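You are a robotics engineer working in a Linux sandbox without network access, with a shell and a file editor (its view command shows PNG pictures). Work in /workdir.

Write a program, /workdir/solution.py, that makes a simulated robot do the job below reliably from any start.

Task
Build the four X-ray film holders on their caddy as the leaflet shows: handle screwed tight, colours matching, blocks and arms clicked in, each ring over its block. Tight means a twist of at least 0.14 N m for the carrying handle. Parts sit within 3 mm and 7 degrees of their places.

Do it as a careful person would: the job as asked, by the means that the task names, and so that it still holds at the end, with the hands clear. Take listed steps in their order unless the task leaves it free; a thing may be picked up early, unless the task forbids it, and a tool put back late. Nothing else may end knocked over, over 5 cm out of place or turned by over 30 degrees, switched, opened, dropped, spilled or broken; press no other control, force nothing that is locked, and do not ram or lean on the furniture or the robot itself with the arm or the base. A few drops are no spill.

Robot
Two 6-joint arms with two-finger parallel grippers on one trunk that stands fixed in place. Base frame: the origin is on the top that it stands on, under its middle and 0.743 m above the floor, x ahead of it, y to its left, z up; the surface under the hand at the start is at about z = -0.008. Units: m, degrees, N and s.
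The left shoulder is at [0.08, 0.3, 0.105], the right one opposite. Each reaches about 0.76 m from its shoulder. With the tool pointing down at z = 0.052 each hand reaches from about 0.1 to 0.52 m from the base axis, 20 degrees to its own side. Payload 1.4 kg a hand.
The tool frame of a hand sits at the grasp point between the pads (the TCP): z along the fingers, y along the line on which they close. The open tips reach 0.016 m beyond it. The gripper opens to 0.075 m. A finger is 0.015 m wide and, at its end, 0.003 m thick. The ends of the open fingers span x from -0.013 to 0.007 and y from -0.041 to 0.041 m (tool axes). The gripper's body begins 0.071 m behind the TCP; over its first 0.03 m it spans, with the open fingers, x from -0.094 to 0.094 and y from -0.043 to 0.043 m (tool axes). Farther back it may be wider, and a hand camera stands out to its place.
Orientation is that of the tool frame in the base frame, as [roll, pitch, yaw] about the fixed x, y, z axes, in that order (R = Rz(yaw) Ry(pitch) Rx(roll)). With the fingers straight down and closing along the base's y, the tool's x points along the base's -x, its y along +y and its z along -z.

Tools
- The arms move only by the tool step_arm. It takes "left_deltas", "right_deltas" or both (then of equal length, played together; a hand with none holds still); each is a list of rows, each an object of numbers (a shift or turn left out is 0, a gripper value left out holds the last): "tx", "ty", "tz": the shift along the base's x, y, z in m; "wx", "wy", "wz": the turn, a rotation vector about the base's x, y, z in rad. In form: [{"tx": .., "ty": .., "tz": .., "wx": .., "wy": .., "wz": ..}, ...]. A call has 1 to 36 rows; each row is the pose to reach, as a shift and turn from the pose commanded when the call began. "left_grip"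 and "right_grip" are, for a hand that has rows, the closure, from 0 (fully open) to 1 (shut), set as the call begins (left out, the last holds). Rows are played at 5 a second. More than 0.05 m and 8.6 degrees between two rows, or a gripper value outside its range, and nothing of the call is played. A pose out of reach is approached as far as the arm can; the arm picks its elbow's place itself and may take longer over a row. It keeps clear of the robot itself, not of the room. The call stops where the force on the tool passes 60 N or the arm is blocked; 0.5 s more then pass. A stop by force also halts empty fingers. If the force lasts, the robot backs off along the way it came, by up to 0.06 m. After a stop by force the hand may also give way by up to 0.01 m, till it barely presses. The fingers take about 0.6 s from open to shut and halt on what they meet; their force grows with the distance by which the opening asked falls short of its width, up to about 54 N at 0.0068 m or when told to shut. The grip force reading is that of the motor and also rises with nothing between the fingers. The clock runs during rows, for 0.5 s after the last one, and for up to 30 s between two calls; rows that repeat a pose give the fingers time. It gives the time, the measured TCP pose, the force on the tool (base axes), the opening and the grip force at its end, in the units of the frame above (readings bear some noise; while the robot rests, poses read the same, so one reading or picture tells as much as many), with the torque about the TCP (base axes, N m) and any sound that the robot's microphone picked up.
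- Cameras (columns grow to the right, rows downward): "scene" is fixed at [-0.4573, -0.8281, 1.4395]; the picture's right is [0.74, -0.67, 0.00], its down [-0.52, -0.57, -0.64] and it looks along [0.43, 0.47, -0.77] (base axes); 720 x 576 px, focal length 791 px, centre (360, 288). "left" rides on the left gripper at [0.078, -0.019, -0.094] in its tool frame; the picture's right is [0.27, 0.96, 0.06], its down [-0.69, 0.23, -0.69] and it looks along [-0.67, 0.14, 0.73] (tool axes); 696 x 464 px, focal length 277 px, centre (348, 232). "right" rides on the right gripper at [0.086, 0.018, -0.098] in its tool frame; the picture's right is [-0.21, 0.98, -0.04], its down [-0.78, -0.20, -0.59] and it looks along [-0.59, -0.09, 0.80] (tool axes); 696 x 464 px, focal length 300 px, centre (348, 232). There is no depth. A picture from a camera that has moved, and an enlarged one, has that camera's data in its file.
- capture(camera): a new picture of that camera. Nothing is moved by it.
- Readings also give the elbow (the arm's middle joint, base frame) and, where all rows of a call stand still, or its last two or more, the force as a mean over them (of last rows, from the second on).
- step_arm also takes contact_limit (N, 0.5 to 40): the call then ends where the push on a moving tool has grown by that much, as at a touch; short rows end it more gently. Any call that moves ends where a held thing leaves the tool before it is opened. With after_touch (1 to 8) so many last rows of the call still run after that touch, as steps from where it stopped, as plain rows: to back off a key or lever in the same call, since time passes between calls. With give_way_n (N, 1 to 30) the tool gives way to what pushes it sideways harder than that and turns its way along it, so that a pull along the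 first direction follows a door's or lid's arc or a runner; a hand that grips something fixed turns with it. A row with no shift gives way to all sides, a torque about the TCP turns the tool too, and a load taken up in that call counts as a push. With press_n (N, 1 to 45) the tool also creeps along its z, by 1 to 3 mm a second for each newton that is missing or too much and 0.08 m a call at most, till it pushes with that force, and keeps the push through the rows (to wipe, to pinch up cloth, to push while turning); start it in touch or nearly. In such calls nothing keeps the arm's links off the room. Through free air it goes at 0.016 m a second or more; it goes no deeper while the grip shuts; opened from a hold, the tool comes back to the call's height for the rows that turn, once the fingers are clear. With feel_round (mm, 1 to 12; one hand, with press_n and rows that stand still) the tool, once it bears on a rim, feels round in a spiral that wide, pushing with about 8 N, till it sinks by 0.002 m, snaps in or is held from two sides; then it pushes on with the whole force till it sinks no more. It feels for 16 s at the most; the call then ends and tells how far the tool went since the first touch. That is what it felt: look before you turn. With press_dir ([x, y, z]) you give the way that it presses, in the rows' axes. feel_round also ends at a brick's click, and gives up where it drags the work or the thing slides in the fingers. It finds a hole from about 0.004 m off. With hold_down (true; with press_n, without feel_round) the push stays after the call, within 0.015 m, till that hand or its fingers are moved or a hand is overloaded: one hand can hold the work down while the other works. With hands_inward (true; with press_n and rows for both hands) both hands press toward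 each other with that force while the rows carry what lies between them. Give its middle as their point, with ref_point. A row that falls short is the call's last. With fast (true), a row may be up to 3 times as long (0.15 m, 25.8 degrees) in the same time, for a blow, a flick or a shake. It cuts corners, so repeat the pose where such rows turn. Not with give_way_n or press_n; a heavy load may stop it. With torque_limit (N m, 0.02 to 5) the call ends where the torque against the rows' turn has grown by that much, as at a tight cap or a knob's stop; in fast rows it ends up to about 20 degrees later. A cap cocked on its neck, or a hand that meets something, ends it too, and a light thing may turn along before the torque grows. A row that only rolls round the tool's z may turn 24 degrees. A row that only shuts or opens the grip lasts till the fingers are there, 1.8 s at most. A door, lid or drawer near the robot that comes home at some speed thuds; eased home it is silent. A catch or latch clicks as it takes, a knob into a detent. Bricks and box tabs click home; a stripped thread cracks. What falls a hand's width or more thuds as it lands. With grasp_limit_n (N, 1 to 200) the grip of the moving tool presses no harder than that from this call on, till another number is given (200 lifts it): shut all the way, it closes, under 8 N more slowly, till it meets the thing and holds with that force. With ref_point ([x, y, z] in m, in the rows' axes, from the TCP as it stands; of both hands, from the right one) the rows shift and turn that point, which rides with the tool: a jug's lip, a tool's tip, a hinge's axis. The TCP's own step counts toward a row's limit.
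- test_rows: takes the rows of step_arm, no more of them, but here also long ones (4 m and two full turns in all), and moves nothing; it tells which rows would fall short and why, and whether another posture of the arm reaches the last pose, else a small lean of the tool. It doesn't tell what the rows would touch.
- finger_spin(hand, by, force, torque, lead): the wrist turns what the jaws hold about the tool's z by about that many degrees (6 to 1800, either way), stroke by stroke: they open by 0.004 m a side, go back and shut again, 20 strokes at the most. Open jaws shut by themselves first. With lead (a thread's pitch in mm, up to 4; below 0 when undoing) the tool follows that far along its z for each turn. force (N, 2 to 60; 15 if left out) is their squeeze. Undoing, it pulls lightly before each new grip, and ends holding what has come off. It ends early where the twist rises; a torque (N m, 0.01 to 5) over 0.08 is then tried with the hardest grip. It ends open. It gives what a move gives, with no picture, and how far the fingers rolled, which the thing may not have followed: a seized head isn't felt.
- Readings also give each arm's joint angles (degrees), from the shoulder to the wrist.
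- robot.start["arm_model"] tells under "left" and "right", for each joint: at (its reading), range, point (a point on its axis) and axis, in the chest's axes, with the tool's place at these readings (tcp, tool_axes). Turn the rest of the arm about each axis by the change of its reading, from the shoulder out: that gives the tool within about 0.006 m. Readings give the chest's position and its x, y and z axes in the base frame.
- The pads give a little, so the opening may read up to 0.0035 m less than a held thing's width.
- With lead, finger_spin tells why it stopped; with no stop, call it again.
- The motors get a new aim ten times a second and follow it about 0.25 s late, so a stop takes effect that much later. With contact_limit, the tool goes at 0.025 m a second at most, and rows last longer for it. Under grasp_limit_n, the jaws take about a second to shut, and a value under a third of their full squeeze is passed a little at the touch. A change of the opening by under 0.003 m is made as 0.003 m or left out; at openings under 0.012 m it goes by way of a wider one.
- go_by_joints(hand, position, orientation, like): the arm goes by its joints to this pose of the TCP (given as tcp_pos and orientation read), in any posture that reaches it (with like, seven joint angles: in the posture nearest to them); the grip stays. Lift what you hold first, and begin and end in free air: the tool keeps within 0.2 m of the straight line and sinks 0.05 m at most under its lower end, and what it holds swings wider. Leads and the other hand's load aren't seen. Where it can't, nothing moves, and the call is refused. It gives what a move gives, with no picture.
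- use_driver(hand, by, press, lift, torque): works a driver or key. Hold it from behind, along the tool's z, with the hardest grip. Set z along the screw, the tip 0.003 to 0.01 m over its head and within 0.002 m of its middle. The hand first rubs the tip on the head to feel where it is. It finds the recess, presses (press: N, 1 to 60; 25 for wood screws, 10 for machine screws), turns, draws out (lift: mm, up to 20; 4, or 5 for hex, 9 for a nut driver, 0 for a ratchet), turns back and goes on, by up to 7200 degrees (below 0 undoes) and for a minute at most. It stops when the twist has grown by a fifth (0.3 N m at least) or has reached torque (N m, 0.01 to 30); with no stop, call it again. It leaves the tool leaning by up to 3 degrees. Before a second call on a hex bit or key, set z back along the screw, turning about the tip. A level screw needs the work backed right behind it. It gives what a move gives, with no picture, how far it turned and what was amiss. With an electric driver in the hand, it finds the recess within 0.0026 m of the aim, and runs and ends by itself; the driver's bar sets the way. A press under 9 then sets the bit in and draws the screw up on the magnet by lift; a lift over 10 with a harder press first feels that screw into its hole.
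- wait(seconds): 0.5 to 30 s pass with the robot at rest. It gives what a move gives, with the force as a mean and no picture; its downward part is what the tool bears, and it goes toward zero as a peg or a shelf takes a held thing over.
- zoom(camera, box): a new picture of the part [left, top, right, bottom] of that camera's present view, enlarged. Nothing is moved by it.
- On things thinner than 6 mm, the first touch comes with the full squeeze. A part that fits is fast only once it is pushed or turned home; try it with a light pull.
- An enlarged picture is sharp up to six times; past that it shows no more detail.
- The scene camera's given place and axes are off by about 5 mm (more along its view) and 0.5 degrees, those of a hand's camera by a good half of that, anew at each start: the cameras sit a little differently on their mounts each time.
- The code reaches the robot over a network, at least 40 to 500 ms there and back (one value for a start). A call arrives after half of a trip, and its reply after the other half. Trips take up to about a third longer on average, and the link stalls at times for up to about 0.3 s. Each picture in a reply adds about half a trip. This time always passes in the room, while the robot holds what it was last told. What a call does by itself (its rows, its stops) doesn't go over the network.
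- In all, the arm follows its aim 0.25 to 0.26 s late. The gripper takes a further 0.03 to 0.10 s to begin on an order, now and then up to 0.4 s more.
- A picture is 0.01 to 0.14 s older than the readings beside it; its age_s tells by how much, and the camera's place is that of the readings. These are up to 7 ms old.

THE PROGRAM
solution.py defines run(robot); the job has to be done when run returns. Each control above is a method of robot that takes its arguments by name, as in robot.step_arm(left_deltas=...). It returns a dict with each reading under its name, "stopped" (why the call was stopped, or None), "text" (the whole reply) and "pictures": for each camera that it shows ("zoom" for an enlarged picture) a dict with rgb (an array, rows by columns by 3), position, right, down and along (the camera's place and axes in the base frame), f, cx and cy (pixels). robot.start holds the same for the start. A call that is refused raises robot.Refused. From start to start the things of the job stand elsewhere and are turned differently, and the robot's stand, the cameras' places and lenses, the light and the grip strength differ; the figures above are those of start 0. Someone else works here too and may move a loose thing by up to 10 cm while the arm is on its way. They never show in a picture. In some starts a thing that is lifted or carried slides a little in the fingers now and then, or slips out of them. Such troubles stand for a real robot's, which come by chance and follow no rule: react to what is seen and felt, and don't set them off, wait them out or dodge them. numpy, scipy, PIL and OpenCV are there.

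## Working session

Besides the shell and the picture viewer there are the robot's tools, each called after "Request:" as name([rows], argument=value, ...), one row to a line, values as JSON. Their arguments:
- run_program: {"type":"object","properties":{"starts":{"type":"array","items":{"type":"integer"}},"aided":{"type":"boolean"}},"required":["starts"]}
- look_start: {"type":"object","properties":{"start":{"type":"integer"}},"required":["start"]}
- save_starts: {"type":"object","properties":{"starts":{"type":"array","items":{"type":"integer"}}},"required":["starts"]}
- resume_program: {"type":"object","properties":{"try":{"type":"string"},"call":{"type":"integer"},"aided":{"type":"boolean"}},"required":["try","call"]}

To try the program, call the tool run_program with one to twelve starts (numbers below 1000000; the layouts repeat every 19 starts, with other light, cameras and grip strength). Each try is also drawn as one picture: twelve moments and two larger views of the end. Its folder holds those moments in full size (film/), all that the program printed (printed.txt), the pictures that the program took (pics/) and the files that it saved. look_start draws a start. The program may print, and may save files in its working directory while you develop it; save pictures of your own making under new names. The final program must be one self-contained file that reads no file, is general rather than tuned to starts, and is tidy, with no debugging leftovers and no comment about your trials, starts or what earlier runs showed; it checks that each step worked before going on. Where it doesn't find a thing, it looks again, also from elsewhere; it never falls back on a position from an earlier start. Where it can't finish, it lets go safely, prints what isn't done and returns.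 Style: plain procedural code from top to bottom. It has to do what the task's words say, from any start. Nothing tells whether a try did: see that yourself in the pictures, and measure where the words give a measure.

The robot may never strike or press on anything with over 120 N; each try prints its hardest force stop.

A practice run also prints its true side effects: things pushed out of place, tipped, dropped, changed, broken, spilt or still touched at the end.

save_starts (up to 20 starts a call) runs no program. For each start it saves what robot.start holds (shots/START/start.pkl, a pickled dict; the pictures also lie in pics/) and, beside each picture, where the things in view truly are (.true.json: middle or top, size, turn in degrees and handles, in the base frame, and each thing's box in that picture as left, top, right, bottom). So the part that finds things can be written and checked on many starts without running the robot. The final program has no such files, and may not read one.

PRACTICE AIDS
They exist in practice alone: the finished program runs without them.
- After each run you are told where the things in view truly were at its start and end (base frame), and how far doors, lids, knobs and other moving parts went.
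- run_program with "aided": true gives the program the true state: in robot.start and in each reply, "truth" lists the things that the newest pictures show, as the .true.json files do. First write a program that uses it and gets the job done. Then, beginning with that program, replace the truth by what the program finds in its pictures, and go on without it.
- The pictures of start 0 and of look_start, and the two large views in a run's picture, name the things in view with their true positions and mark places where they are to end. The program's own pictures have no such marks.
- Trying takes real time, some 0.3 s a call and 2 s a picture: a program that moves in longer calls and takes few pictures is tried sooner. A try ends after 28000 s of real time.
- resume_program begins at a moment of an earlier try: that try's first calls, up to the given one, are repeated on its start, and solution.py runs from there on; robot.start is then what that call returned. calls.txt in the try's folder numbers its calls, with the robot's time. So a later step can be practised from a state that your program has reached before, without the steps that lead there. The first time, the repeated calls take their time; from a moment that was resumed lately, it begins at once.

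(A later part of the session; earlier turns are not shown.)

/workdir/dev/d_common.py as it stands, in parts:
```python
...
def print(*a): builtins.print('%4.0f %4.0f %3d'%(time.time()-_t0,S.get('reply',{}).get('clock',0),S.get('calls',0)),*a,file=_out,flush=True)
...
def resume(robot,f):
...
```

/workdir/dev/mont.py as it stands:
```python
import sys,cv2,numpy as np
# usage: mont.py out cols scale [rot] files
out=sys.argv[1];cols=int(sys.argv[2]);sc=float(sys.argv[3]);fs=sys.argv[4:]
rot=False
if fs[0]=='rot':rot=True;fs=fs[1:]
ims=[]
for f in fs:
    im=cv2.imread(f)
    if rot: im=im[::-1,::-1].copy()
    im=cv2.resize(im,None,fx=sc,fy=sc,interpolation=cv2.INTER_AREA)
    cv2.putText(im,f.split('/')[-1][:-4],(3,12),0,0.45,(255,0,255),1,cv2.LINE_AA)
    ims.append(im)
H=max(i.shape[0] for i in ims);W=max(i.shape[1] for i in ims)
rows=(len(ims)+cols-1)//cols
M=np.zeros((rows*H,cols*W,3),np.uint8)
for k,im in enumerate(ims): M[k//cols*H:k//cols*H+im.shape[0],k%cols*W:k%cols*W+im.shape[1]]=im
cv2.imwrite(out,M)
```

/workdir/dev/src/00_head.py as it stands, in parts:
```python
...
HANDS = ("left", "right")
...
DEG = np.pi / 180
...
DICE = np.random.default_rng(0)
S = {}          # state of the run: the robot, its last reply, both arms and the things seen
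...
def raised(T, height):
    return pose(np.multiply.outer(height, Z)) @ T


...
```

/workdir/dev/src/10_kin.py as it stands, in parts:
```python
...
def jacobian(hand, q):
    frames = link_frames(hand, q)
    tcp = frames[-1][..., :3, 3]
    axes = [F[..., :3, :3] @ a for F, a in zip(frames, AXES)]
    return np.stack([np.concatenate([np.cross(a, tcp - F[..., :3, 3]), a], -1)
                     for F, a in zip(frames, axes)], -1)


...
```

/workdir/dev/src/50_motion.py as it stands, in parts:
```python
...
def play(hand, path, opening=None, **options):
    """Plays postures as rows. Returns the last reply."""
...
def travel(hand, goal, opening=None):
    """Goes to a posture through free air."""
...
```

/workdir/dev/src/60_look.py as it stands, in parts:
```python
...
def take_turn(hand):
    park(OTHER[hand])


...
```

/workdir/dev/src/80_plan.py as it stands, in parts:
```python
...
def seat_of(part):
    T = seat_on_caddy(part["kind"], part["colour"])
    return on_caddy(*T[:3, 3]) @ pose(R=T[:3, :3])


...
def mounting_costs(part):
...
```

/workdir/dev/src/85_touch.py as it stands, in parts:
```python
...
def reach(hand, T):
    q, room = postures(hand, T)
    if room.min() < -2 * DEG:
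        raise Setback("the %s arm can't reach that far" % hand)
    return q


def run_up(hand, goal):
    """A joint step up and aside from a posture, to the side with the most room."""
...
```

```bash
cd /workdir/runs/019_start12; cut -c10-170 log.txt | tr -s ' ' | awk '($1>=224 && $1<=240)||($1>=346&&$1<=376)||$1==311||$1==334' | grep -E 'line|work|hand|miss|seen|fit' | sed 's/\[[^]]*\]$//' ; python3 ../../dev/mont.py /tmp/m.png 3 0.6 ov/0311.jpg ov/0326.jpg ov/0334.jpg ov/0358.jpg ov/0435.jpg ov/0441.jpg
```

```text
 226 hand [-0.18 0.08 -0.23 -1. 0.36 0.33] 0.60
 226 work [ 1.17 -0.26 -0.53 0.05 -0.03 0.19] 0.94
 227 line [-0.13 0.63 3.44] [ 0.29 1.01 0.27 -0.27 -0.41 -0.34] 
 228 line [-0.55 -0.65 0.39] [ 0.21 0.89 0.32 -0.5 -0.15 -0.46] 
 229 line [0.76 0.59 0.55] [ 0.33 0.78 0.54 -0.49 -0.35 -0.7 ] 
 230 line [0.74 0.27 1.46] [ 0.41 0.72 0.89 -0.8 -0.49 -0.36] 
 232 hand [-0.29 -0.18 0.61 0.23 -0.39 -0.42] 0.37
 232 work [-0.56 0.33 -0.44 -0.01 0.01 -0.05] 0.95
 232 miss [ 1.78 -0.24 9.34] 
 233 line [-0.54 0.18 -0.22] [ 0.16 0.71 0.65 -0.73 -0.14 -0.73] 
 235 hand [-0.01 -0.02 0.04 0.01 0.05 -0.01] 0.35
 235 work [ 1.21 0.61 1.01 0.11 -0.06 -0.26] 0.94
 235 miss [-1.48 -0.27 6.87] 
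 236 line [-1.06 -0.81 -1.81] [ 0.24 0.63 0.36 -0.62 -0.27 -0.65] 
 237 line [ 0.25 -0.39 -0.42] [ 0.38 0.6 0.41 -0.53 -0.48 -0.22] 
 239 hand [ 0.03 -0.01 -0.03 0.04 0. -0.04] 0.35
 239 work [-1.16 -0.44 0.05 0.02 -0.01 0.23] 0.95
 239 miss [ 1.16 -0.12 9.01] 
 311 fit ['yellow arm'] 0.97 0.00 [ 303.42 -307.2 9.07] up 
 311 seen [ 2.31 7.97 0.36 0.65 -1.67 -6.11] open 18.6 19.3
 334 fit ['yellow arm'] 0.32 0.00 [353.74 199.63 8.35] up 
 348 hand [ 0.81 0.02 -0.97 -0.08 0.99 -0.01] 0.54
 348 work [-0.43 -0.76 -0.15 0.02 0.08 0.14] 0.92
 349 line [ 0.13 1.42 -6.41] [-0.52 -0.73 0.47 -0.44 0.46 0.37] 
 350 line [-1.07 1.43 -4.68] [-0.62 -0.81 -0.02 -0.23 0.73 0.58] 
 351 line [ 0.56 -0.74 1.73] [-0.55 -0.89 0.98 -0.81 0.59 0.49] 
 352 line [-0.04 0.83 -0.13] [-0.66 -0.76 0.52 -0.69 0.75 0.31] 
 354 hand [ 0.19 -0.05 -0.22 0.03 0.14 -0.16] 0.53
 354 work [ 0.44 -0.01 0.03 0.01 0.07 0.05] 0.91
 354 miss [-0.57 1.11 16.01] 
 355 line [-1.28 0.18 -0.83] [-0.5 -0.71 0.29 -0.56 0.68 0.46] 
 356 line [ 0.86 0.46 -1.25] [-0.7 -0.7 -0. -0.15 0.78 0.69] 
 357 line [-0.28 -0.43 1.15] [-0.55 -0.66 0.34 -0.51 0.73 0.41] 
 359 hand [-0.2 0.03 0.29 0.13 -0.44 0.12] 0.52
 359 work [-0.29 -0.07 -0.01 0.02 0.07 -0.02] 0.90
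 359 miss [ 0.04 -0.74 17.24] 
 364 hand [-0.09 0.02 0.14 -0.31 0.14 -0.14] 0.56
 364 work [-0.25 0.08 -0.28 0.03 0.08 -0.03] 0.89
 365 line [ 0.81 -1.05 5.29] [-0.62 -0.3 0.67 -0.64 0.82 0.39] 
 366 line [ 0.62 -0.62 5.27] [-0.54 -0.01 1.01 -0.94 0.6 0.29] 
 367 line [-0.62 0.5 -1.15] [-0.46 0.14 -0.04 -0.19 0.45 0.43] 
 369 hand [ 0.37 -0.07 -0.56 0.01 0.28 -0.04] 0.52
 369 work [ 0.44 0.13 -0.19 0.03 0.09 0.03] 0.90
 369 miss [-1.14 0.97 15.34] 
 370 line [ 0.66 -0.63 2.72] [-0.52 0.1 0.75 -0.69 0.58 0.19] 
 371 line [ 0.24 -0.87 1.17] [-0.51 -0.04 1.07 -0.81 0.63 0.4 ] 
 372 line [-0.51 1.33 -4.33] [-0.6 -0.12 0.16 -0.29 0.68 0.34] 
 373 line [ 0.4 -0.13 1.96] [-0.6 -0.14 1.18 -1.05 0.72 0.2 ] 
 375 hand [-0.43 0.08 0.6 0.29 -0.49 0.15] 0.53
 375 work [-0.41 -0.49 0.36 0.01 0.05 0.05] 0.90
 375 miss [ 0.75 -0.44 17.21] 
```

View /tmp/m.png

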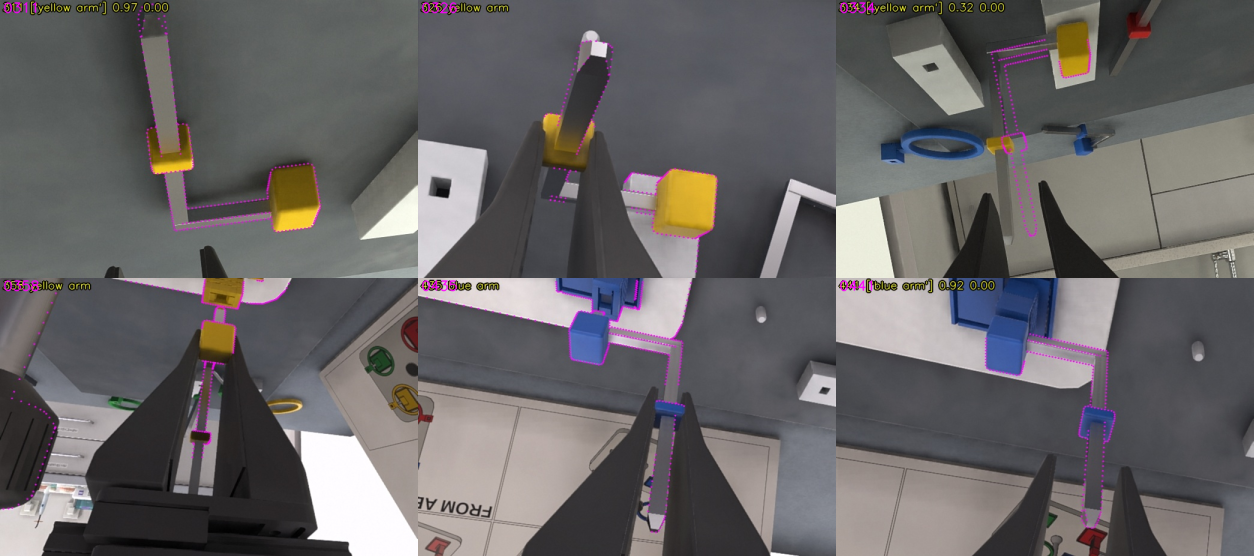

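```bash
cd /workdir/dev; cat > d_x.py <<'E'
def main(robot):
    resume(robot,'012_start12/S_*stock.pkl')
    prof={'ease':((1,1,.7,.45,.3,.2,.1,0),)*2,'lin3':((1,1,.67,.33,0),)*2,'step':((1,1,.6,.3,.3,.3,0),(1,1,1,1,1,1,0)),'lin2':((1,1,.5,0),)*2,
      'side first':((1,1,1,1,.67,.33,0),(1,1,0,0,0,0,0)),'lin5':((1,1,.8,.6,.4,.2,0),(1,1,1,1,1,.5,0)),'big':((1,1,.75,.5,.25,0),(2,2,1.5,1,.5,0))}
    for h,n in(('left','yellow arm'),('right','green block')):
        take_turn(h);p=S['things'][n];c=mounting_costs(p)[HANDS.index(h)];goal=reach(h,raised(seat_of(p),.02)@p['grasps'][0][c.argmin()]);travel(h,goal);step=run_up(h,goal);J=jacobian(h,goal)
        up=step*[0,1,1,1,0,0];side=step-up;print(h,goal/DEG,step/DEG)
        for k,(a,b) in prof.items():
            L=[]
            for r in range(8):
                aim=goal+DICE.normal(size=6)*.25*DEG
                play(h,[aim+.5*step]+[aim+u*up+v*side for u,v in zip(a,b)]);L.append(aim-S[h]['q'])
            L=np.array(L);print(k,L.mean(0)/DEG,L.std(0)/DEG,(L@J[:3].T).std(0)*1000)
E
./mk d_x.py
```

```text
(no output)
```

Request:
resume_program(try="012_start12", call=80, aided=true)

```text
start 12: the program ran to its end; ended at 433 s after 115 calls; force stops 0; side effects: none; picture: runs/020_start12/film.png
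truly, at the start (base frame, m): blue aiming ring middle [0.485, 0.294, 0.006], turned -1.0 degrees; yellow aiming ring middle [0.473, -0.379, 0.004], turned -149.0 degrees; red aiming ring middle [0.181, 0.311, 0.005], turned 6.0 degrees; green aiming ring middle [0.223, -0.466, -0.001], turned 98.0 degrees; carrying handle middle [0.369, 0.134, 0.062], turned -81.0 degrees; blue bite block middle [0.18, 0.019, 0.008], turned -83.0 degrees; blue aiming arm middle [0.375, 0.362, 0.002], turned 44.0 degrees; yellow bite block middle [0.269, -0.244, 0.015], turned -45.0 degrees; yellow aiming arm middle [0.285, -0.281, 0.007], turned -165.0 degrees; red bite block middle [0.171, 0.136, 0.012], turned 136.0 degrees; red aiming arm middle [0.31, 0.204, 0.007], turned 164.0 degrees; green bite block middle [0.205, -0.187, 0.015], turned -110.0 degrees; green aiming arm middle [0.371, -0.257, 0.044], turned 130.0 degrees; film holder work board middle [0.325, -0.045, 0.004], turned -93.0 degrees; holder caddy middle [0.326, -0.018, 0.013], turned -93.0 degrees; leaflet middle [0.59, -0.039, 0.125], turned -92.0 degrees
truly, at the end (base frame, m): blue aiming ring middle [0.485, 0.294, 0.006], turned -1.0 degrees; red aiming ring middle [0.181, 0.311, 0.005], turned 6.0 degrees; green aiming ring middle [0.223, -0.466, -0.001], turned 98.0 degrees; carrying handle middle [0.369, 0.134, 0.062], turned -81.0 degrees; blue bite block middle [0.18, 0.019, 0.008], turned -83.0 degrees; blue aiming arm middle [0.375, 0.362, 0.002], turned 44.0 degrees; yellow bite block middle [0.269, -0.244, 0.015], turned -45.0 degrees; yellow aiming arm middle [0.285, -0.281, 0.007], turned -165.0 degrees; red bite block middle [0.171, 0.136, 0.012], turned 136.0 degrees; red aiming arm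 middle [0.31, 0.204, 0.007], turned 164.0 degrees; green bite block middle [0.205, -0.187, 0.015], turned -110.0 degrees; green aiming arm middle [0.371, -0.257, 0.044], turned 130.0 degrees; film holder work board middle [0.325, -0.045, 0.004], turned -93.0 degrees; holder caddy middle [0.326, -0.018, 0.013], turned -93.0 degrees; leaflet middle [0.59, -0.039, 0.125], turned -92.0 degrees
```

```bash
cd /workdir/runs/020_start12; cut -c15-200 log.txt | tr -s ' '
```

```text
left [-46.95 35.1 -17.33 51. -21.66 40.66] [ 1.14 -0.23 -3.73 3.97 -1.71 -1.66]
ease [-0.49 -0.45 0.98 -0.93 0.45 0.49] [0.1 0.23 0.19 0.2 0.2 0.09] [0.51 0.28 1.67]
lin3 [-0.52 -0.49 1.14 -1.01 0.51 0.35] [0.08 0.18 0.34 0.31 0.06 0.15] [0.69 0.71 1.81]
step [-0.57 -0.25 1.35 -1.12 0.4 0.3 ] [0.09 0.2 0.38 0.3 0.12 0.14] [0.78 0.68 2.29]
lin2 [-0.57 -0.25 1.07 -0.94 0.49 0.34] [0.07 0.26 0.25 0.3 0.09 0.11] [0.36 0.4 2.91]
side first [-0.46 -0.51 1.14 -0.97 0.42 0.25] [0.08 0.27 0.28 0.26 0.15 0.11] [0.44 0.58 2.53]
lin5 [-0.58 -0.35 1. -0.89 0.55 0.36] [0.07 0.14 0.39 0.3 0.09 0.14] [0.19 0.73 2.15]
big [-0.57 -0.24 1.14 -0.99 0.62 0.31] [0.12 0.13 0.21 0.25 0.12 0.14] [0.66 0.65 1.63]
right [ 52.61 17.32 9.79 63.41 0.51 -35.29] [ 1.07 -0.87 -3.05 3.92 -1.7 -1.73]
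ease [-0.33 0.03 0.88 -0.87 0.52 0.34] [0.07 0.13 0.27 0.18 0.11 0.08] [0.32 0.64 0.76]
lin3 [-0.26 0.08 0.89 -0.96 0.39 0.56] [0.09 0.16 0.16 0.17 0.12 0.12] [0.74 0.31 1.06]
step [-0.37 -0.16 0.99 -0.98 0.38 0.42] [0.13 0.16 0.23 0.24 0.11 0.13] [0.35 0.85 1.16]
lin2 [-0.25 -0.19 0.92 -0.87 0.38 0.52] [0.11 0.16 0.19 0.13 0.1 0.12] [0.59 0.54 1.08]
side first [-0.25 -0.04 0.83 -0.82 0.36 0.33] [0.11 0.18 0.27 0.15 0.1 0.1 ] [0.61 0.77 1.33]
lin5 [-0.31 -0.2 0.99 -0.86 0.31 0.49] [0.14 0.14 0.19 0.16 0.09 0.12] [0.58 0.65 0.88]
big [-0.3 -0.17 0.8 -0.65 0.52 0.51] [0.15 0.15 0.16 0.13 0.11 0.14] [0.7 0.86 0.91]
```

```bash
cd /workdir/dev; wc -l src/*.py; cat src/00_head.py src/10_kin.py src/20_shape.py
```

```text
   80 src/00_head.py
   91 src/10_kin.py
   51 src/20_shape.py
  120 src/25_models.py
  165 src/30_vision.py
  130 src/40_room.py
  100 src/50_motion.py
  125 src/60_look.py
   74 src/65_calib.py
  228 src/70_find.py
  136 src/75_start.py
  208 src/80_plan.py
   79 src/85_touch.py
   85 src/88_check.py
  122 src/90_steps.py
   52 src/92_screw.py
  143 src/95_main.py
 1989 total
"""Builds the four X-ray film holders on their caddy, in the order of the leaflet."""
import itertools

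import cv2
import numpy as np
from scipy.optimize import least_squares
from scipy.spatial import ConvexHull
from scipy.spatial.transform import Rotation

HANDS = ("left", "right")
OTHER = {"left": "right", "right": "left"}
ORDER = ("handle", "green block", "red block", "yellow block", "blue block", "yellow arm", "blue arm", "green arm", "red arm",
         "yellow ring", "blue ring", "green ring", "red ring")
MM = 0.001
DEG = np.pi / 180
X, Y, Z = np.eye(3)

DICE = np.random.default_rng(0)
S = {}          # state of the run: the robot, its last reply, both arms and the things seen


class Setback(Exception):
    """A step did not work; the part has to be looked for and tried anew."""


# ---------------------------------------------------------------- poses

def unit(v):
    return v / np.linalg.norm(v, axis=-1, keepdims=True)


def pose(p=(0, 0, 0), R=np.eye(3)):
    p, R = np.asarray(p, float), np.asarray(R, float)
    T = np.zeros(np.broadcast_shapes(p.shape[:-1], R.shape[:-2]) + (4, 4))
    T[..., :3, :3], T[..., :3, 3], T[..., 3, 3] = R, p, 1
    return T


def turn(axis, angle):
    """Pose (or stack of poses) that turns about a unit axis through the origin."""
    a = np.asarray(angle, float)[..., None, None]
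    K = np.zeros((4, 4))
    K[:3, :3] = [[0, -axis[2], axis[1]], [axis[2], 0, -axis[0]], [-axis[1], axis[0], 0]]
    return np.eye(4) + np.sin(a) * K + (1 - np.cos(a)) * (K @ K)


def inv(T):
    Rt = np.swapaxes(T[..., :3, :3], -1, -2)
    return pose(-(Rt @ T[..., :3, 3:])[..., 0], Rt)


def place(T, points):
    """Points given in the frame T, in the frame that T is given in."""
    points = np.asarray(points, float)
    if points.ndim == 1:
        return T[..., :3, :3] @ points + T[..., :3, 3]
    return points @ np.swapaxes(T[..., :3, :3], -1, -2) + T[..., None, :3, 3]


def nudged(T, d):
    """T shifted by d[:3] and turned about its own origin by the rotation vector d[3:]."""
    d = np.asarray(d, float)
    return pose(T[..., :3, 3] + d[..., :3], Rotation.from_rotvec(d[..., 3:]).as_matrix() @ T[..., :3, :3])


def offset(T, origin):
    """The nudge that takes origin to T."""
    R = T[..., :3, :3] @ np.swapaxes(origin[..., :3, :3], -1, -2)
    w = Rotation.from_matrix(R.reshape(-1, 3, 3)).as_rotvec().reshape(R.shape[:-1])
    return np.concatenate([T[..., :3, 3] - origin[..., :3, 3], w], -1)


def raised(T, height):
    return pose(np.multiply.outer(height, Z)) @ T


def norm(v):
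    return np.linalg.norm(v, axis=-1)


# ---------------------------------------------------------------- kinematics

SHOULDER_OUT, UPPER_ARM, FOREARM, WRIST_LINK = 0.02, 0.264, (0.245, 0, 0.06), 0.074
WRIST_IN_TOOL = np.array([-0.044, 0, -0.1663])
HAND_MIDDLE = np.array([-0.04, 0, -0.11])
LINKS = [pose(p) for p in ((0, 0, 0), (SHOULDER_OUT, 0, 0), (0, 0, UPPER_ARM), FOREARM,
                           (WRIST_LINK, 0, 0), (0, 0, 0))]
AXES = (Z, Y, Y, Y, Z, X)
FLANGE = turn(Y, 90 * DEG) @ pose(-WRIST_IN_TOOL)
WEIGHT_PLAY = np.array([0, 0, 0, 0.1, 0.17, 0]) * DEG
BACKLASH = np.array([0.14, 0.03, 0, 0.01, 0.04, 0.02]) * DEG
USED_JOINTS = [0, 1, 3, 4, 5, 6]


def angles_of(hand, degrees):
    """Joint readings as right-handed angles about AXES."""
    s = -1 if hand == "left" else 1
    used = np.asarray(degrees, float)[..., USED_JOINTS]
    return (used - [0, 0, 90, 0, 90, 0]) * [s, 1, 1, 1, -s, s] * DEG


def link_frames(hand, q):
    """The frames of the six links and of the tool."""
    frames, T = [], S[hand]["base"]
    for i in range(6):
        T = T @ LINKS[i] @ turn(AXES[i], q[..., i])
        frames.append(T)
    return frames + [T @ FLANGE]


def forward(hand, q):
    return link_frames(hand, q)[-1]


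def inverse(hand, T):
    """Elbow-up joint angles for tool poses; NaN where the arm is too short."""
    T = inv(S[hand]["base"]) @ T
    w = place(T, WRIST_IN_TOOL)
    q1 = np.arctan2(w[..., 1], w[..., 0])
    R = (turn(Z, -q1) @ T @ inv(FLANGE))[..., :3, :3]
    pitch = np.arctan2(-R[..., 2, 0], R[..., 0, 0])
    pitch = np.where(pitch < -2, pitch + 2 * np.pi, pitch)
    q5 = np.arcsin(np.clip(R[..., 1, 0], -1, 1))
    q6 = np.arctan2(-R[..., 1, 2], R[..., 1, 1])
    r = np.hypot(w[..., 0], w[..., 1]) - SHOULDER_OUT - WRIST_LINK * np.cos(pitch)
    z = w[..., 2] + WRIST_LINK * np.sin(pitch)
    fore, kink = norm(FOREARM), np.arctan2(FOREARM[0], FOREARM[2])
    cosine = (r * r + z * z - UPPER_ARM ** 2 - fore ** 2) / (2 * UPPER_ARM * fore)
    bend = np.arccos(np.where(np.abs(cosine) < 1, cosine, np.nan))
    q2 = np.arctan2(r, z) - np.arctan2(fore * np.sin(bend), UPPER_ARM + fore * np.cos(bend))
    q3 = bend - kink
    return np.stack([q1, q2, q3, pitch - q2 - q3, q5, q6], -1)


def joint_room(hand, q):
    """How far the joints are from their ends; negative where a posture can't be taken."""
    low, high = S[hand]["limits"]
    return np.nan_to_num(np.minimum(q - low, high - q).min(-1), nan=-1.0)


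def jacobian(hand, q):
    frames = link_frames(hand, q)
    tcp = frames[-1][..., :3, 3]
    axes = [F[..., :3, :3] @ a for F, a in zip(frames, AXES)]
    return np.stack([np.concatenate([np.cross(a, tcp - F[..., :3, 3]), a], -1)
                     for F, a in zip(frames, axes)], -1)


def pose_as_read(hand, motors):
    """The tool's pose as the robot itself reckons it."""
    return S[hand]["nominal base"] @ inv(S[hand]["base"]) @ forward(hand, motors)


def read_joints(hand, reply):
    """The motors' angles, sharpened with the finer reading of the tool's position."""
    q = angles_of(hand, reply[hand + "_joint angles"])
    R = Rotation.from_euler("xyz", reply[hand + "_orientation"], degrees=True).as_matrix()
    weight = np.repeat([0.1 * DEG / (0.1 * MM), 1], 3)
    A = jacobian(hand, q) * weight[:, None]
    b = offset(pose(reply[hand + "_tcp_pos"], R), pose_as_read(hand, q)) * weight
    return q + np.linalg.solve(A.T @ A + np.eye(6), A.T @ b)


def slip(hand, q):
    """How far the joints differ from their motors: by fixed offsets, and by give and play under the arm's weight."""
    frames = link_frames(hand, q)
    middle = place(frames[-1], HAND_MIDDLE)
    levers = np.stack([np.cross(F[..., :3, :3] @ a, middle - F[..., :3, 3])[..., 2] for F, a in zip(frames, AXES)], -1)
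    return S[hand]["offsets"] + S[hand]["give"] * levers - WEIGHT_PLAY * np.tanh(levers / 0.01)


# ---------------------------------------------------------------- shapes

def box(xs, ys, zs, radius=0.0):
    """Corner points of a box, with its edges rounded by the radius."""
    corners = np.array(list(itertools.product(xs, ys, zs)), float)
    inward = np.sign(corners.mean(0) - corners) * radius * (2 - np.sqrt(2))
    return np.unique(np.concatenate([corners + inward * (1 - axis) for axis in (X, Y, Z)]), axis=0)


def lathe(profile, sides=24):
    """Points of a body of revolution about z, from (radius, z) pairs."""
    a = np.arange(sides) * 2 * np.pi / sides
    return np.concatenate([np.c_[r * np.cos(a), r * np.sin(a), np.full(sides, z)] for r, z in profile])


def shape(solids, scale, spacing=1.2 * MM):
    """A body made of convex solids, each (tone, points in mm): its faces and points along its edges."""
    planes, samples = [], []
    for index, (_, points) in enumerate(solids):
        hull = ConvexHull(np.asarray(points, float))
        faces = hull.equations
        planes.append(faces[np.unique(faces.round(5) + 0.0, axis=0, return_index=True)[1]] * [1, 1, 1, scale * MM])
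        for i, k in np.ndindex(hull.neighbors.shape):
            j = hull.neighbors[i, k]
            if i < j and faces[i, :3] @ faces[j, :3] < 0.9999:
                a, b = hull.points[np.delete(hull.simplices[i], k)] * scale * MM
                count = int(np.clip(round(norm(b - a) / spacing), 1, 40))
                samples += [np.r_[a + (b - a) * (n + 0.5) / count, unit(b - a), faces[i, :3], faces[j, :3], index]
                            for n in range(count)]
    samples = np.array(samples)
    corners = [np.asarray(points, float) * scale * MM for _, points in solids]
    low, high = np.array([c.min(0) for c in corners]), np.array([c.max(0) for c in corners])
    middle = (low.min(0) + high.max(0)) / 2
    return dict(tones=np.array([tone for tone, _ in solids]), corners=corners, points=np.concatenate(corners),
                planes=np.concatenate(planes), first=np.cumsum([0] + [len(p) for p in planes[:-1]]),
                at=samples[:, :3], along=samples[:, 3:6], normals=samples[:, 6:12].reshape(-1, 2, 3),
                owner=samples[:, 12].astype(int), low=low, high=high, middle=middle,
                radius=norm(np.concatenate(corners) - middle).max())


def ray_entry(body, eye, targets, swell=0.0):
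    """Where the rays from eye (0) to targets (1) enter each solid of the body; inf where they miss it."""
    normals = body["planes"][:, :3]
    height = normals @ eye + body["planes"][:, 3] - swell
    rate = (targets - eye) @ normals.T
    t = -height / np.where(np.abs(rate) < 1e-12, 1e-12, rate)
    enter = np.maximum.reduceat(np.where(rate <= -1e-12, t, 0), body["first"], axis=1)
    leave = np.minimum.reduceat(np.where(rate > -1e-12, t, np.inf), body["first"], axis=1)
    return np.where(enter < leave, enter, np.inf)
```

```bash
cd /workdir/dev; cat src/25_models.py src/30_vision.py
```

```text
# ---------------------------------------------------------------- the kit and the robot, in mm

BLOCK_FOOT = {"green": (42, 34), "red": (36, 46), "yellow": (32, 42), "blue": (40, 26)}
CORNER = {"green": (-1, -1), "red": (-1, 1), "yellow": (1, -1), "blue": (1, 1)}
POCKET_AT = np.array([47.0, 55.0])
POST_OUT, POST_TOP, CRANK, COLLAR_TOP, ROD_TOP, PEG = 9.0, 32.0, 38.0, 50.0, 95.0, 13.0
CADDY_THICK, BOARD_THICK, STAND_HIGH, STUD_HIGH = 15.0, 8.0, 15.0, 11.0
BOARD_AT = (0.0, -28.0)
STANDS_AT = ((30.3, 212.3), (100.3, 212.3), (45.3, -281.5), (110.3, -281.5))
PIN_AT = (60.5, 151.5)
# Sections of a finger: z, back and front x, inner and outer y counted from the jaw's face.
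FINGER = np.array([(12.8, -4.3, 7.2, -0.7, 1.9), (-12.9, -26.8, 7.1, -0.2, 6.5), (-37.1, -45.4, 7.2, 1.5, 16.5),
                   (-49.1, -62, 7.2, 1.6, 21.5)])


def block_solids(colour):
    x, y = np.array(BLOCK_FOOT[colour]) / 2
    return [(colour, box((-x, x), (-y, y), (0, 4))),
            (colour, box((POST_OUT - 6.5, POST_OUT + 6.5), (-10, 10), (1, POST_TOP - 0.4), 0.4))]


def square(x, half, zs, radius=0.0):
    return box((x - half, x + half), (-half, half), zs, radius)


def arm_solids(colour):
    return [(colour, box((-7, 7), (-8, 8), (0, 16), 1.8)),
            (colour, square(CRANK, 5.5, (COLLAR_TOP - 5, COLLAR_TOP), 1.2)),
            ("steel", box((6, CRANK), (-2.5, 2.5), (0, 5))),
            ("steel", np.r_[square(CRANK, 2.5, (0, ROD_TOP - 4)), square(CRANK, 1.15, (ROD_TOP,))]),
            ("steel", np.r_[square(0, 2.5, (1, 2.5 - PEG)), square(0, 1.2, (-PEG,))])]


def ring_solids(colour):
    middle, angles = -POST_OUT - CRANK, np.linspace(0, 2 * np.pi, 33)
    wall = [[(middle + r * np.cos(a), r * np.sin(a), z) for r in (28, 34) for a in pair for z in (0, 5)]
            for pair in zip(angles, angles[1:])]
    return [(colour, points) for points in [square(0, 6.9, (0, 13.7)), box((middle + 32, -6), (-6, 6), (0, 5))] + wall]


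def handle_solids():
    return [("steel", lathe([(11, 0), (11, 3.5), (7.5, 9.4)], 96)), ("steel", lathe([(5.2, 8), (5.2, 116)])),
            ("dark", lathe([(12, 115.5), (14, 117.5), (14, 130), (12, 132)]))]


def caddy_solids():
    arc = np.linspace(0, np.pi / 2, 4)
    plate = [(sx * (70 + r * np.cos(a)), sy * (85 + r * np.sin(a)), z) for sx, sy in CORNER.values() for a in arc
             for r, z in ((18.5, 0), (20, -1.5), (20, -11), (18.5, -12.5))]
    solids = [("white", plate), ("steel", lathe([(3, 0), (3, STUD_HIGH - 1), (2.5, STUD_HIGH)], 12))]
    rim = [(0, 0), (2.8, 0), (2.8, 4.8), (1.4, 4.8), (0, 1.1)]
    for colour, corner in CORNER.items():
        y, x = np.array(BLOCK_FOOT[colour]) / 2 + 0.6
        middle = np.r_[POCKET_AT * corner, 0]
        for side in (1, -1):
            solids.append((colour, middle + [(end * (x + 2.8), side * (y + u), z) for u, z in rim for end in (1, -1)]))
            solids.append((colour, middle + [(side * (x + u), end * y, z) for u, z in rim for end in (1, -1)]))
    return solids


def stand_solids():
    return [("white", box((-14, 52), (-12, 12), (-STAND_HIGH, 0))), ("steel", square(0, 2.9, (-0.01, 0.01)))]


def finger_solids(opening):
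    sections = [[box((back, front), (side * (opening / 2 + inner), side * (opening / 2 + outer)), (z,))
                 for z, back, front, inner, outer in FINGER] for side in (1, -1)]
    return ([("dark", np.r_[a, b]) for finger in sections for a, b in zip(finger, finger[1:])]
            + [("unseen", box((-95, 9), (side * opening / 2, side * (opening / 2 + 29)), (-70, -47))) for side in (1, -1)]
            + [("unseen", box((-93, 12), (-48, 48), (-90, -59)))])


def bulk(*boxes):
    """A body that only matters as something in the way."""
    return shape([("unseen", box(*b)) for b in boxes], 1.0, 1.0)


LINK_BULK = {1: bulk(((-40, 40), (-45, 45), (-40, 304))), 2: bulk(((-40, 280), (-38, 38), (20, 100))),
             3: bulk(((-35, 110), (-40, 40), (-35, 95))),
             6: bulk(((-95, 12), (-66, 66), (-90, 12)), ((-76, -12), (-32, 32), (-195, -90)),
                     ((-12, 104), (-35, 35), (-128, -78)))}


def beads(first, last, count):
    """A row of balls: x, y, z, radius."""
    return np.linspace(first, last, count) * MM


LINK_BALLS = {1: beads((0, 0, 130, 40), (0, 0, 264, 50), 4), 2: beads((20, 0, 55, 42), (245, 0, 60, 42), 7),
              3: np.r_[beads((74, 0, 0, 36), (74, 0, 62, 38), 3), beads((30, 0, 45, 40), (30, 0, 45, 40), 1)]}


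def hand_balls(hand, opening):
    """Balls that fill the gripper and its camera, in the tool's frame."""
    rows = []
    for z, count in ((10, 3), (5, 3), (0, 4), (-6, 4), (-13, 4), (-21, 4), (-31, 4), (-42, 4)):
        back, front, inner, outer = (np.interp(-z, -FINGER[:, 0], column) for column in FINGER[:, 1:].T)
        y, r = opening / MM / 2 + (inner + outer) / 2, (outer - inner) / 2
        rows += [beads((back + r, side * y, z, r), (front - 0.8 * r, side * y, z, r), count) for side in (1, -1)]
    for side in (1, -1):
        y = side * (opening / MM / 2 + 13)
        rows += [beads((-82, y, -59, 12), (-3, y, -57, 12), 6), beads((-77, side * 29, -73, 16), (-8, side * 29, -73, 16), 4)]
    lens = S[hand]["mount"][:3, 3] / MM - 9 * S[hand]["mount"][:3, 2]
    rows += [beads((-77, 0, -74, 16), (-8, 0, -74, 16), 4), beads((-44, 0, -100, 32), (-44, 0, -166, 34), 3),
             beads((-5, 0, -120, 14), (*lens[:2] - [8, 0], -118, 12), 6), beads((*lens, 18), (*lens, 18), 1)]
    return np.concatenate(rows)


def body_balls(body):
    """Balls along the edges of a body's solids."""
    rows = []
    for low, high in zip(body["low"], body["high"]):
        r = min((high - low).min() / 2, 5 * MM)
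        counts = np.where(high - low < 12 * MM, 1, np.ceil((high - low - 2 * r) / (9 * MM)) + 1).astype(int)
        grid = [np.linspace(a + r, b - r, n) if n > 1 else [(a + b) / 2] for a, b, n in zip(low, high, counts)]
        r = max([r] + list((high - low)[counts == 1] / 2))
        rows += [(*p, r) for p in itertools.product(*grid)]
    return np.array(rows)


# ---------------------------------------------------------------- pictures

HUES = {"red": 0, "yellow": 48, "green": 130, "blue": 218}


def prepared(shot, camera):
    """A picture with its camera's pose, brightness and colour coordinates."""
    rgb = cv2.GaussianBlur(shot["rgb"].astype(np.float32), (0, 0), 0.9)
    few = rgb[::6, ::6].reshape(-1, 3)
    plain = few[np.ptp(few, axis=1) < 0.35 * few.max(1)]
    if len(plain) > 100:
        rgb *= (plain.mean() / plain.mean(0)) ** 0.7
    r, g, b = cv2.split(rgb)
    layers = cv2.merge([r - (g + b) / 2, (g - b) * 0.866, np.maximum(np.maximum(r, g), b), (r + g + b) / 3])
    return dict(layers=layers, camera=camera, f=shot["f"], centre=np.array([shot["cx"], shot["cy"]]) - 0.5,
                size=np.array(rgb.shape[1::-1]))


def colour_of(layers, hue):
    """Chroma along a hue, and the saturation of that hue alone."""
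    c, s = np.cos(hue * DEG), np.sin(hue * DEG)
    chroma = layers[..., 0] * c + layers[..., 1] * s
    astray = np.abs(layers[..., 1] * c - layers[..., 0] * s)
    pure = chroma - 2.5 * np.maximum(astray - 0.3 * chroma, 0)
    return chroma, np.maximum(pure, 0) / (layers[..., 2] + 8)


def project(picture, points):
    """Pixels and depths of points."""
    local = place(inv(picture["camera"]), points)
    depth = np.maximum(local[..., 2], 1e-4)
    return local[..., :2] / depth[..., None] * picture["f"] + picture["centre"], depth


def in_frame(picture, pixels, border=0):
    return ((pixels >= border) & (pixels <= picture["size"] - 1 - border)).all(-1)


def sight_line(picture, pixels):
    flat = (np.asarray(pixels, float) - picture["centre"]) / picture["f"]
    return unit(np.concatenate([flat, np.ones_like(flat[..., :1])], -1)) @ picture["camera"][:3, :3].T


def sample(image, pixels):
    pixels = pixels.astype(np.float32)
    return cv2.remap(image, pixels[..., 0], pixels[..., 1], cv2.INTER_LINEAR, borderMode=cv2.BORDER_REPLICATE)


def hidden(eye, points, screens, tones=None):
    """Which points lie behind one of the screens (body, pose, swell), or before one of their own tone."""
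    covered = np.zeros(len(points), bool)
    rays = points - eye
    reach = norm(rays)
    for body, T, swell in screens:
        aside = norm(np.cross(rays, place(T, body["middle"]) - eye)) / reach
        near = np.flatnonzero(~covered & (aside < body["radius"] + 2 * swell))
        if len(near):
            back = inv(T)
            entry = ray_entry(body, place(back, eye), place(back, points[near]), swell)
            blocked = entry < (1 - (1.5 * MM + swell) / reach[near])[:, None]
            if tones is not None:
                blocked |= np.isfinite(entry) & (tones[near, None] == body["tones"])
            covered[near] = blocked.any(1)
    return covered


def outline(picture, body, T, screens, most=500):
    """The body's edge points that the picture shows: indices, outward directions, which are creases."""
    eye = picture["camera"][:3, 3]
    rays = unit(body["at"] - place(inv(T), eye))
    facing = -np.einsum("nkc,nc->nk", body["normals"], rays)
    tones = body["tones"][body["owner"]]
    sharp = np.einsum("nc,nc->n", body["normals"][:, 0], body["normals"][:, 1]) < 0.3
    crease = (facing.min(1) > 0.15) & sharp & (tones == "steel")
    index = np.flatnonzero(((facing[:, 0] * facing[:, 1] < 0) | crease) & (tones != "unseen"))
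    index = index[in_frame(picture, project(picture, place(T, body["at"][index]))[0], 3)]
    index = index[::len(index) // most + 1]
    outward = unit(np.cross(body["along"][index], rays[index]))
    outward *= np.where(np.einsum("nc,nc->n", outward, body["normals"][index].sum(1)) < 0, -1, 1)[:, None]
    beside = place(T, body["at"][index] + 0.4 * MM * outward)
    seen = ~hidden(eye, beside, [(body, T, 0.0)] + screens, np.where(crease[index], "", tones[index]))
    return index[seen], outward[seen], crease[index[seen]]


def edge_profiles(picture, body, T, screens, reach, coloured_only=False):
    """Along the normal of each visible edge point, how much the picture looks like that edge."""
    index, outward, crease = outline(picture, body, T, screens)
    tones = body["tones"][body["owner"][index]]
    hue = np.array([HUES.get(tone, -1) for tone in tones], float)
    if coloured_only and (hue >= 0).sum() > 12:
        index, outward, crease, tones, hue = (a[hue >= 0] for a in (index, outward, crease, tones, hue))
    if len(index) < 6:
        return None
    points = body["at"][index]
    pixels, depth = project(picture, place(T, points))
    tangent = project(picture, place(T, points + 1e-4 * body["along"][index]))[0] - pixels
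    normal = unit(tangent[:, ::-1] * [1, -1] + 1e-12)
    away = project(picture, place(T, points + 1e-4 * outward))[0] - pixels
    normal *= np.where((normal * away).sum(1) < 0, -1, 1)[:, None]
    grain = np.median(depth) / picture["f"]
    half = int(np.clip(reach / grain, 3, 70))
    steps = np.arange(-half - 3, half + 4)
    strip = pixels[:, None] + steps[:, None] * normal[:, None]
    sideways = normal[:, None, ::-1] * [1.5, -1.5]
    layers = sum(sample(picture["layers"], strip + k * sideways) for k in (-1, 0, 1)) / 3
    chroma, purity = colour_of(layers, hue[:, None])
    chroma_drop = np.maximum(chroma[:, 2:-4] - chroma[:, 4:-2], 0)
    inner, outer = purity[:, :-6], purity[:, 6:]
    border = np.clip((inner - 1.3 * outer - 0.02) / 0.15, 0, 1) * np.clip((inner - 0.08) / 0.14, 0, 1)
    change = layers[:, 2:-4] - layers[:, 4:-2]
    contrast = np.where((tones == "white")[:, None], np.maximum(change[..., 3], 0),
                        norm(change * [0.5, 0.5, 0, 1]))
    slope = np.where(hue[:, None] >= 0, chroma_drop, contrast)
    strength = np.where(hue[:, None] >= 0, border * slope / (slope + 6), slope ** 2 / (slope ** 2 + 25))
    before, here, after = slope[:, :-2], slope[:, 1:-1], slope[:, 2:]
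    peak = (here >= before) & (here > after)
    where = steps[4:-4] + 0.5 * (after - before) / np.where(peak, 2 * here - before - after, np.inf)
    return dict(picture=picture, points=points, pixels=pixels, normal=normal, where=where, grain=grain, half=half,
                strength=strength[:, 1:-1] * peak, tones=tones, crease=crease, owner=body["owner"][index])


def edge_errors(edges, T, width):
    """Each edge point's distance in pixels from its likeliest edge, its weight, and its slopes by a nudge."""
    picture = edges["picture"]
    points = place(T, edges["points"])
    pixels, depth = project(picture, points)
    gaps = edges["where"] - ((pixels - edges["pixels"]) * edges["normal"]).sum(1)[:, None]
    merit = edges["strength"] / (1 + (gaps / width) ** 2) ** 2
    best = (np.arange(len(gaps)), merit.argmax(1))
    lean = -((pixels - picture["centre"]) * edges["normal"]).sum(1)
    slope = np.c_[edges["normal"] * picture["f"], lean] / depth[:, None] @ picture["camera"][:3, :3].T
    return gaps[best], merit[best], np.c_[slope, np.cross(points - T[:3, 3], slope)]


def fit(views, body, T, reach, doubt, prior=None):
    """Moves a body until its edges lie on those in the views, each a picture and its screens.

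    doubt gives how far the pose may lie from the prior, as six nudges. Returns the pose, the
    share of the outline that was found, and the information that the pictures hold on the pose."""
    prior = T if prior is None else prior
    stiffness = np.diag(1 / np.asarray(doubt, float) ** 2)
    reaches = [reach]
    while reaches[-1] > 1.0 * MM:
        reaches.append(reaches[-1] * 0.6)
    for reach in reaches + [reaches[-1]]:
        found = [edge_profiles(picture, body, T, screens, reach, reach > 2.5 * MM) for picture, screens in views]
        found = [edges for edges in found if edges]
        if not found:
            return T, 0.0, np.zeros((6, 6))
        for narrowing in (1.0, 0.7, 0.5, 0.35):
            information, pull = np.zeros((6, 6)), np.zeros(6)
            for edges in found:
                width = max(edges["half"] * narrowing, 1.3)
                gap, weight, slope = edge_errors(edges, T, width)
                weight = weight / (1.5 + 0.5 * width) ** 2
                information += slope.T @ (slope * weight[:, None])
                pull += slope.T @ (gap * weight)
            T = nudged(T, np.linalg.solve(information + stiffness, pull - stiffness @ offset(T, prior)))
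    hits = []
    for edges in found:
        gap, weight, _ = edge_errors(edges, T, max(2.0, 0.5 * MM / edges["grain"]))
        hits.append(weight[~edges["crease"]] > 0.15)
    return T, np.concatenate(hits).mean(), information
```

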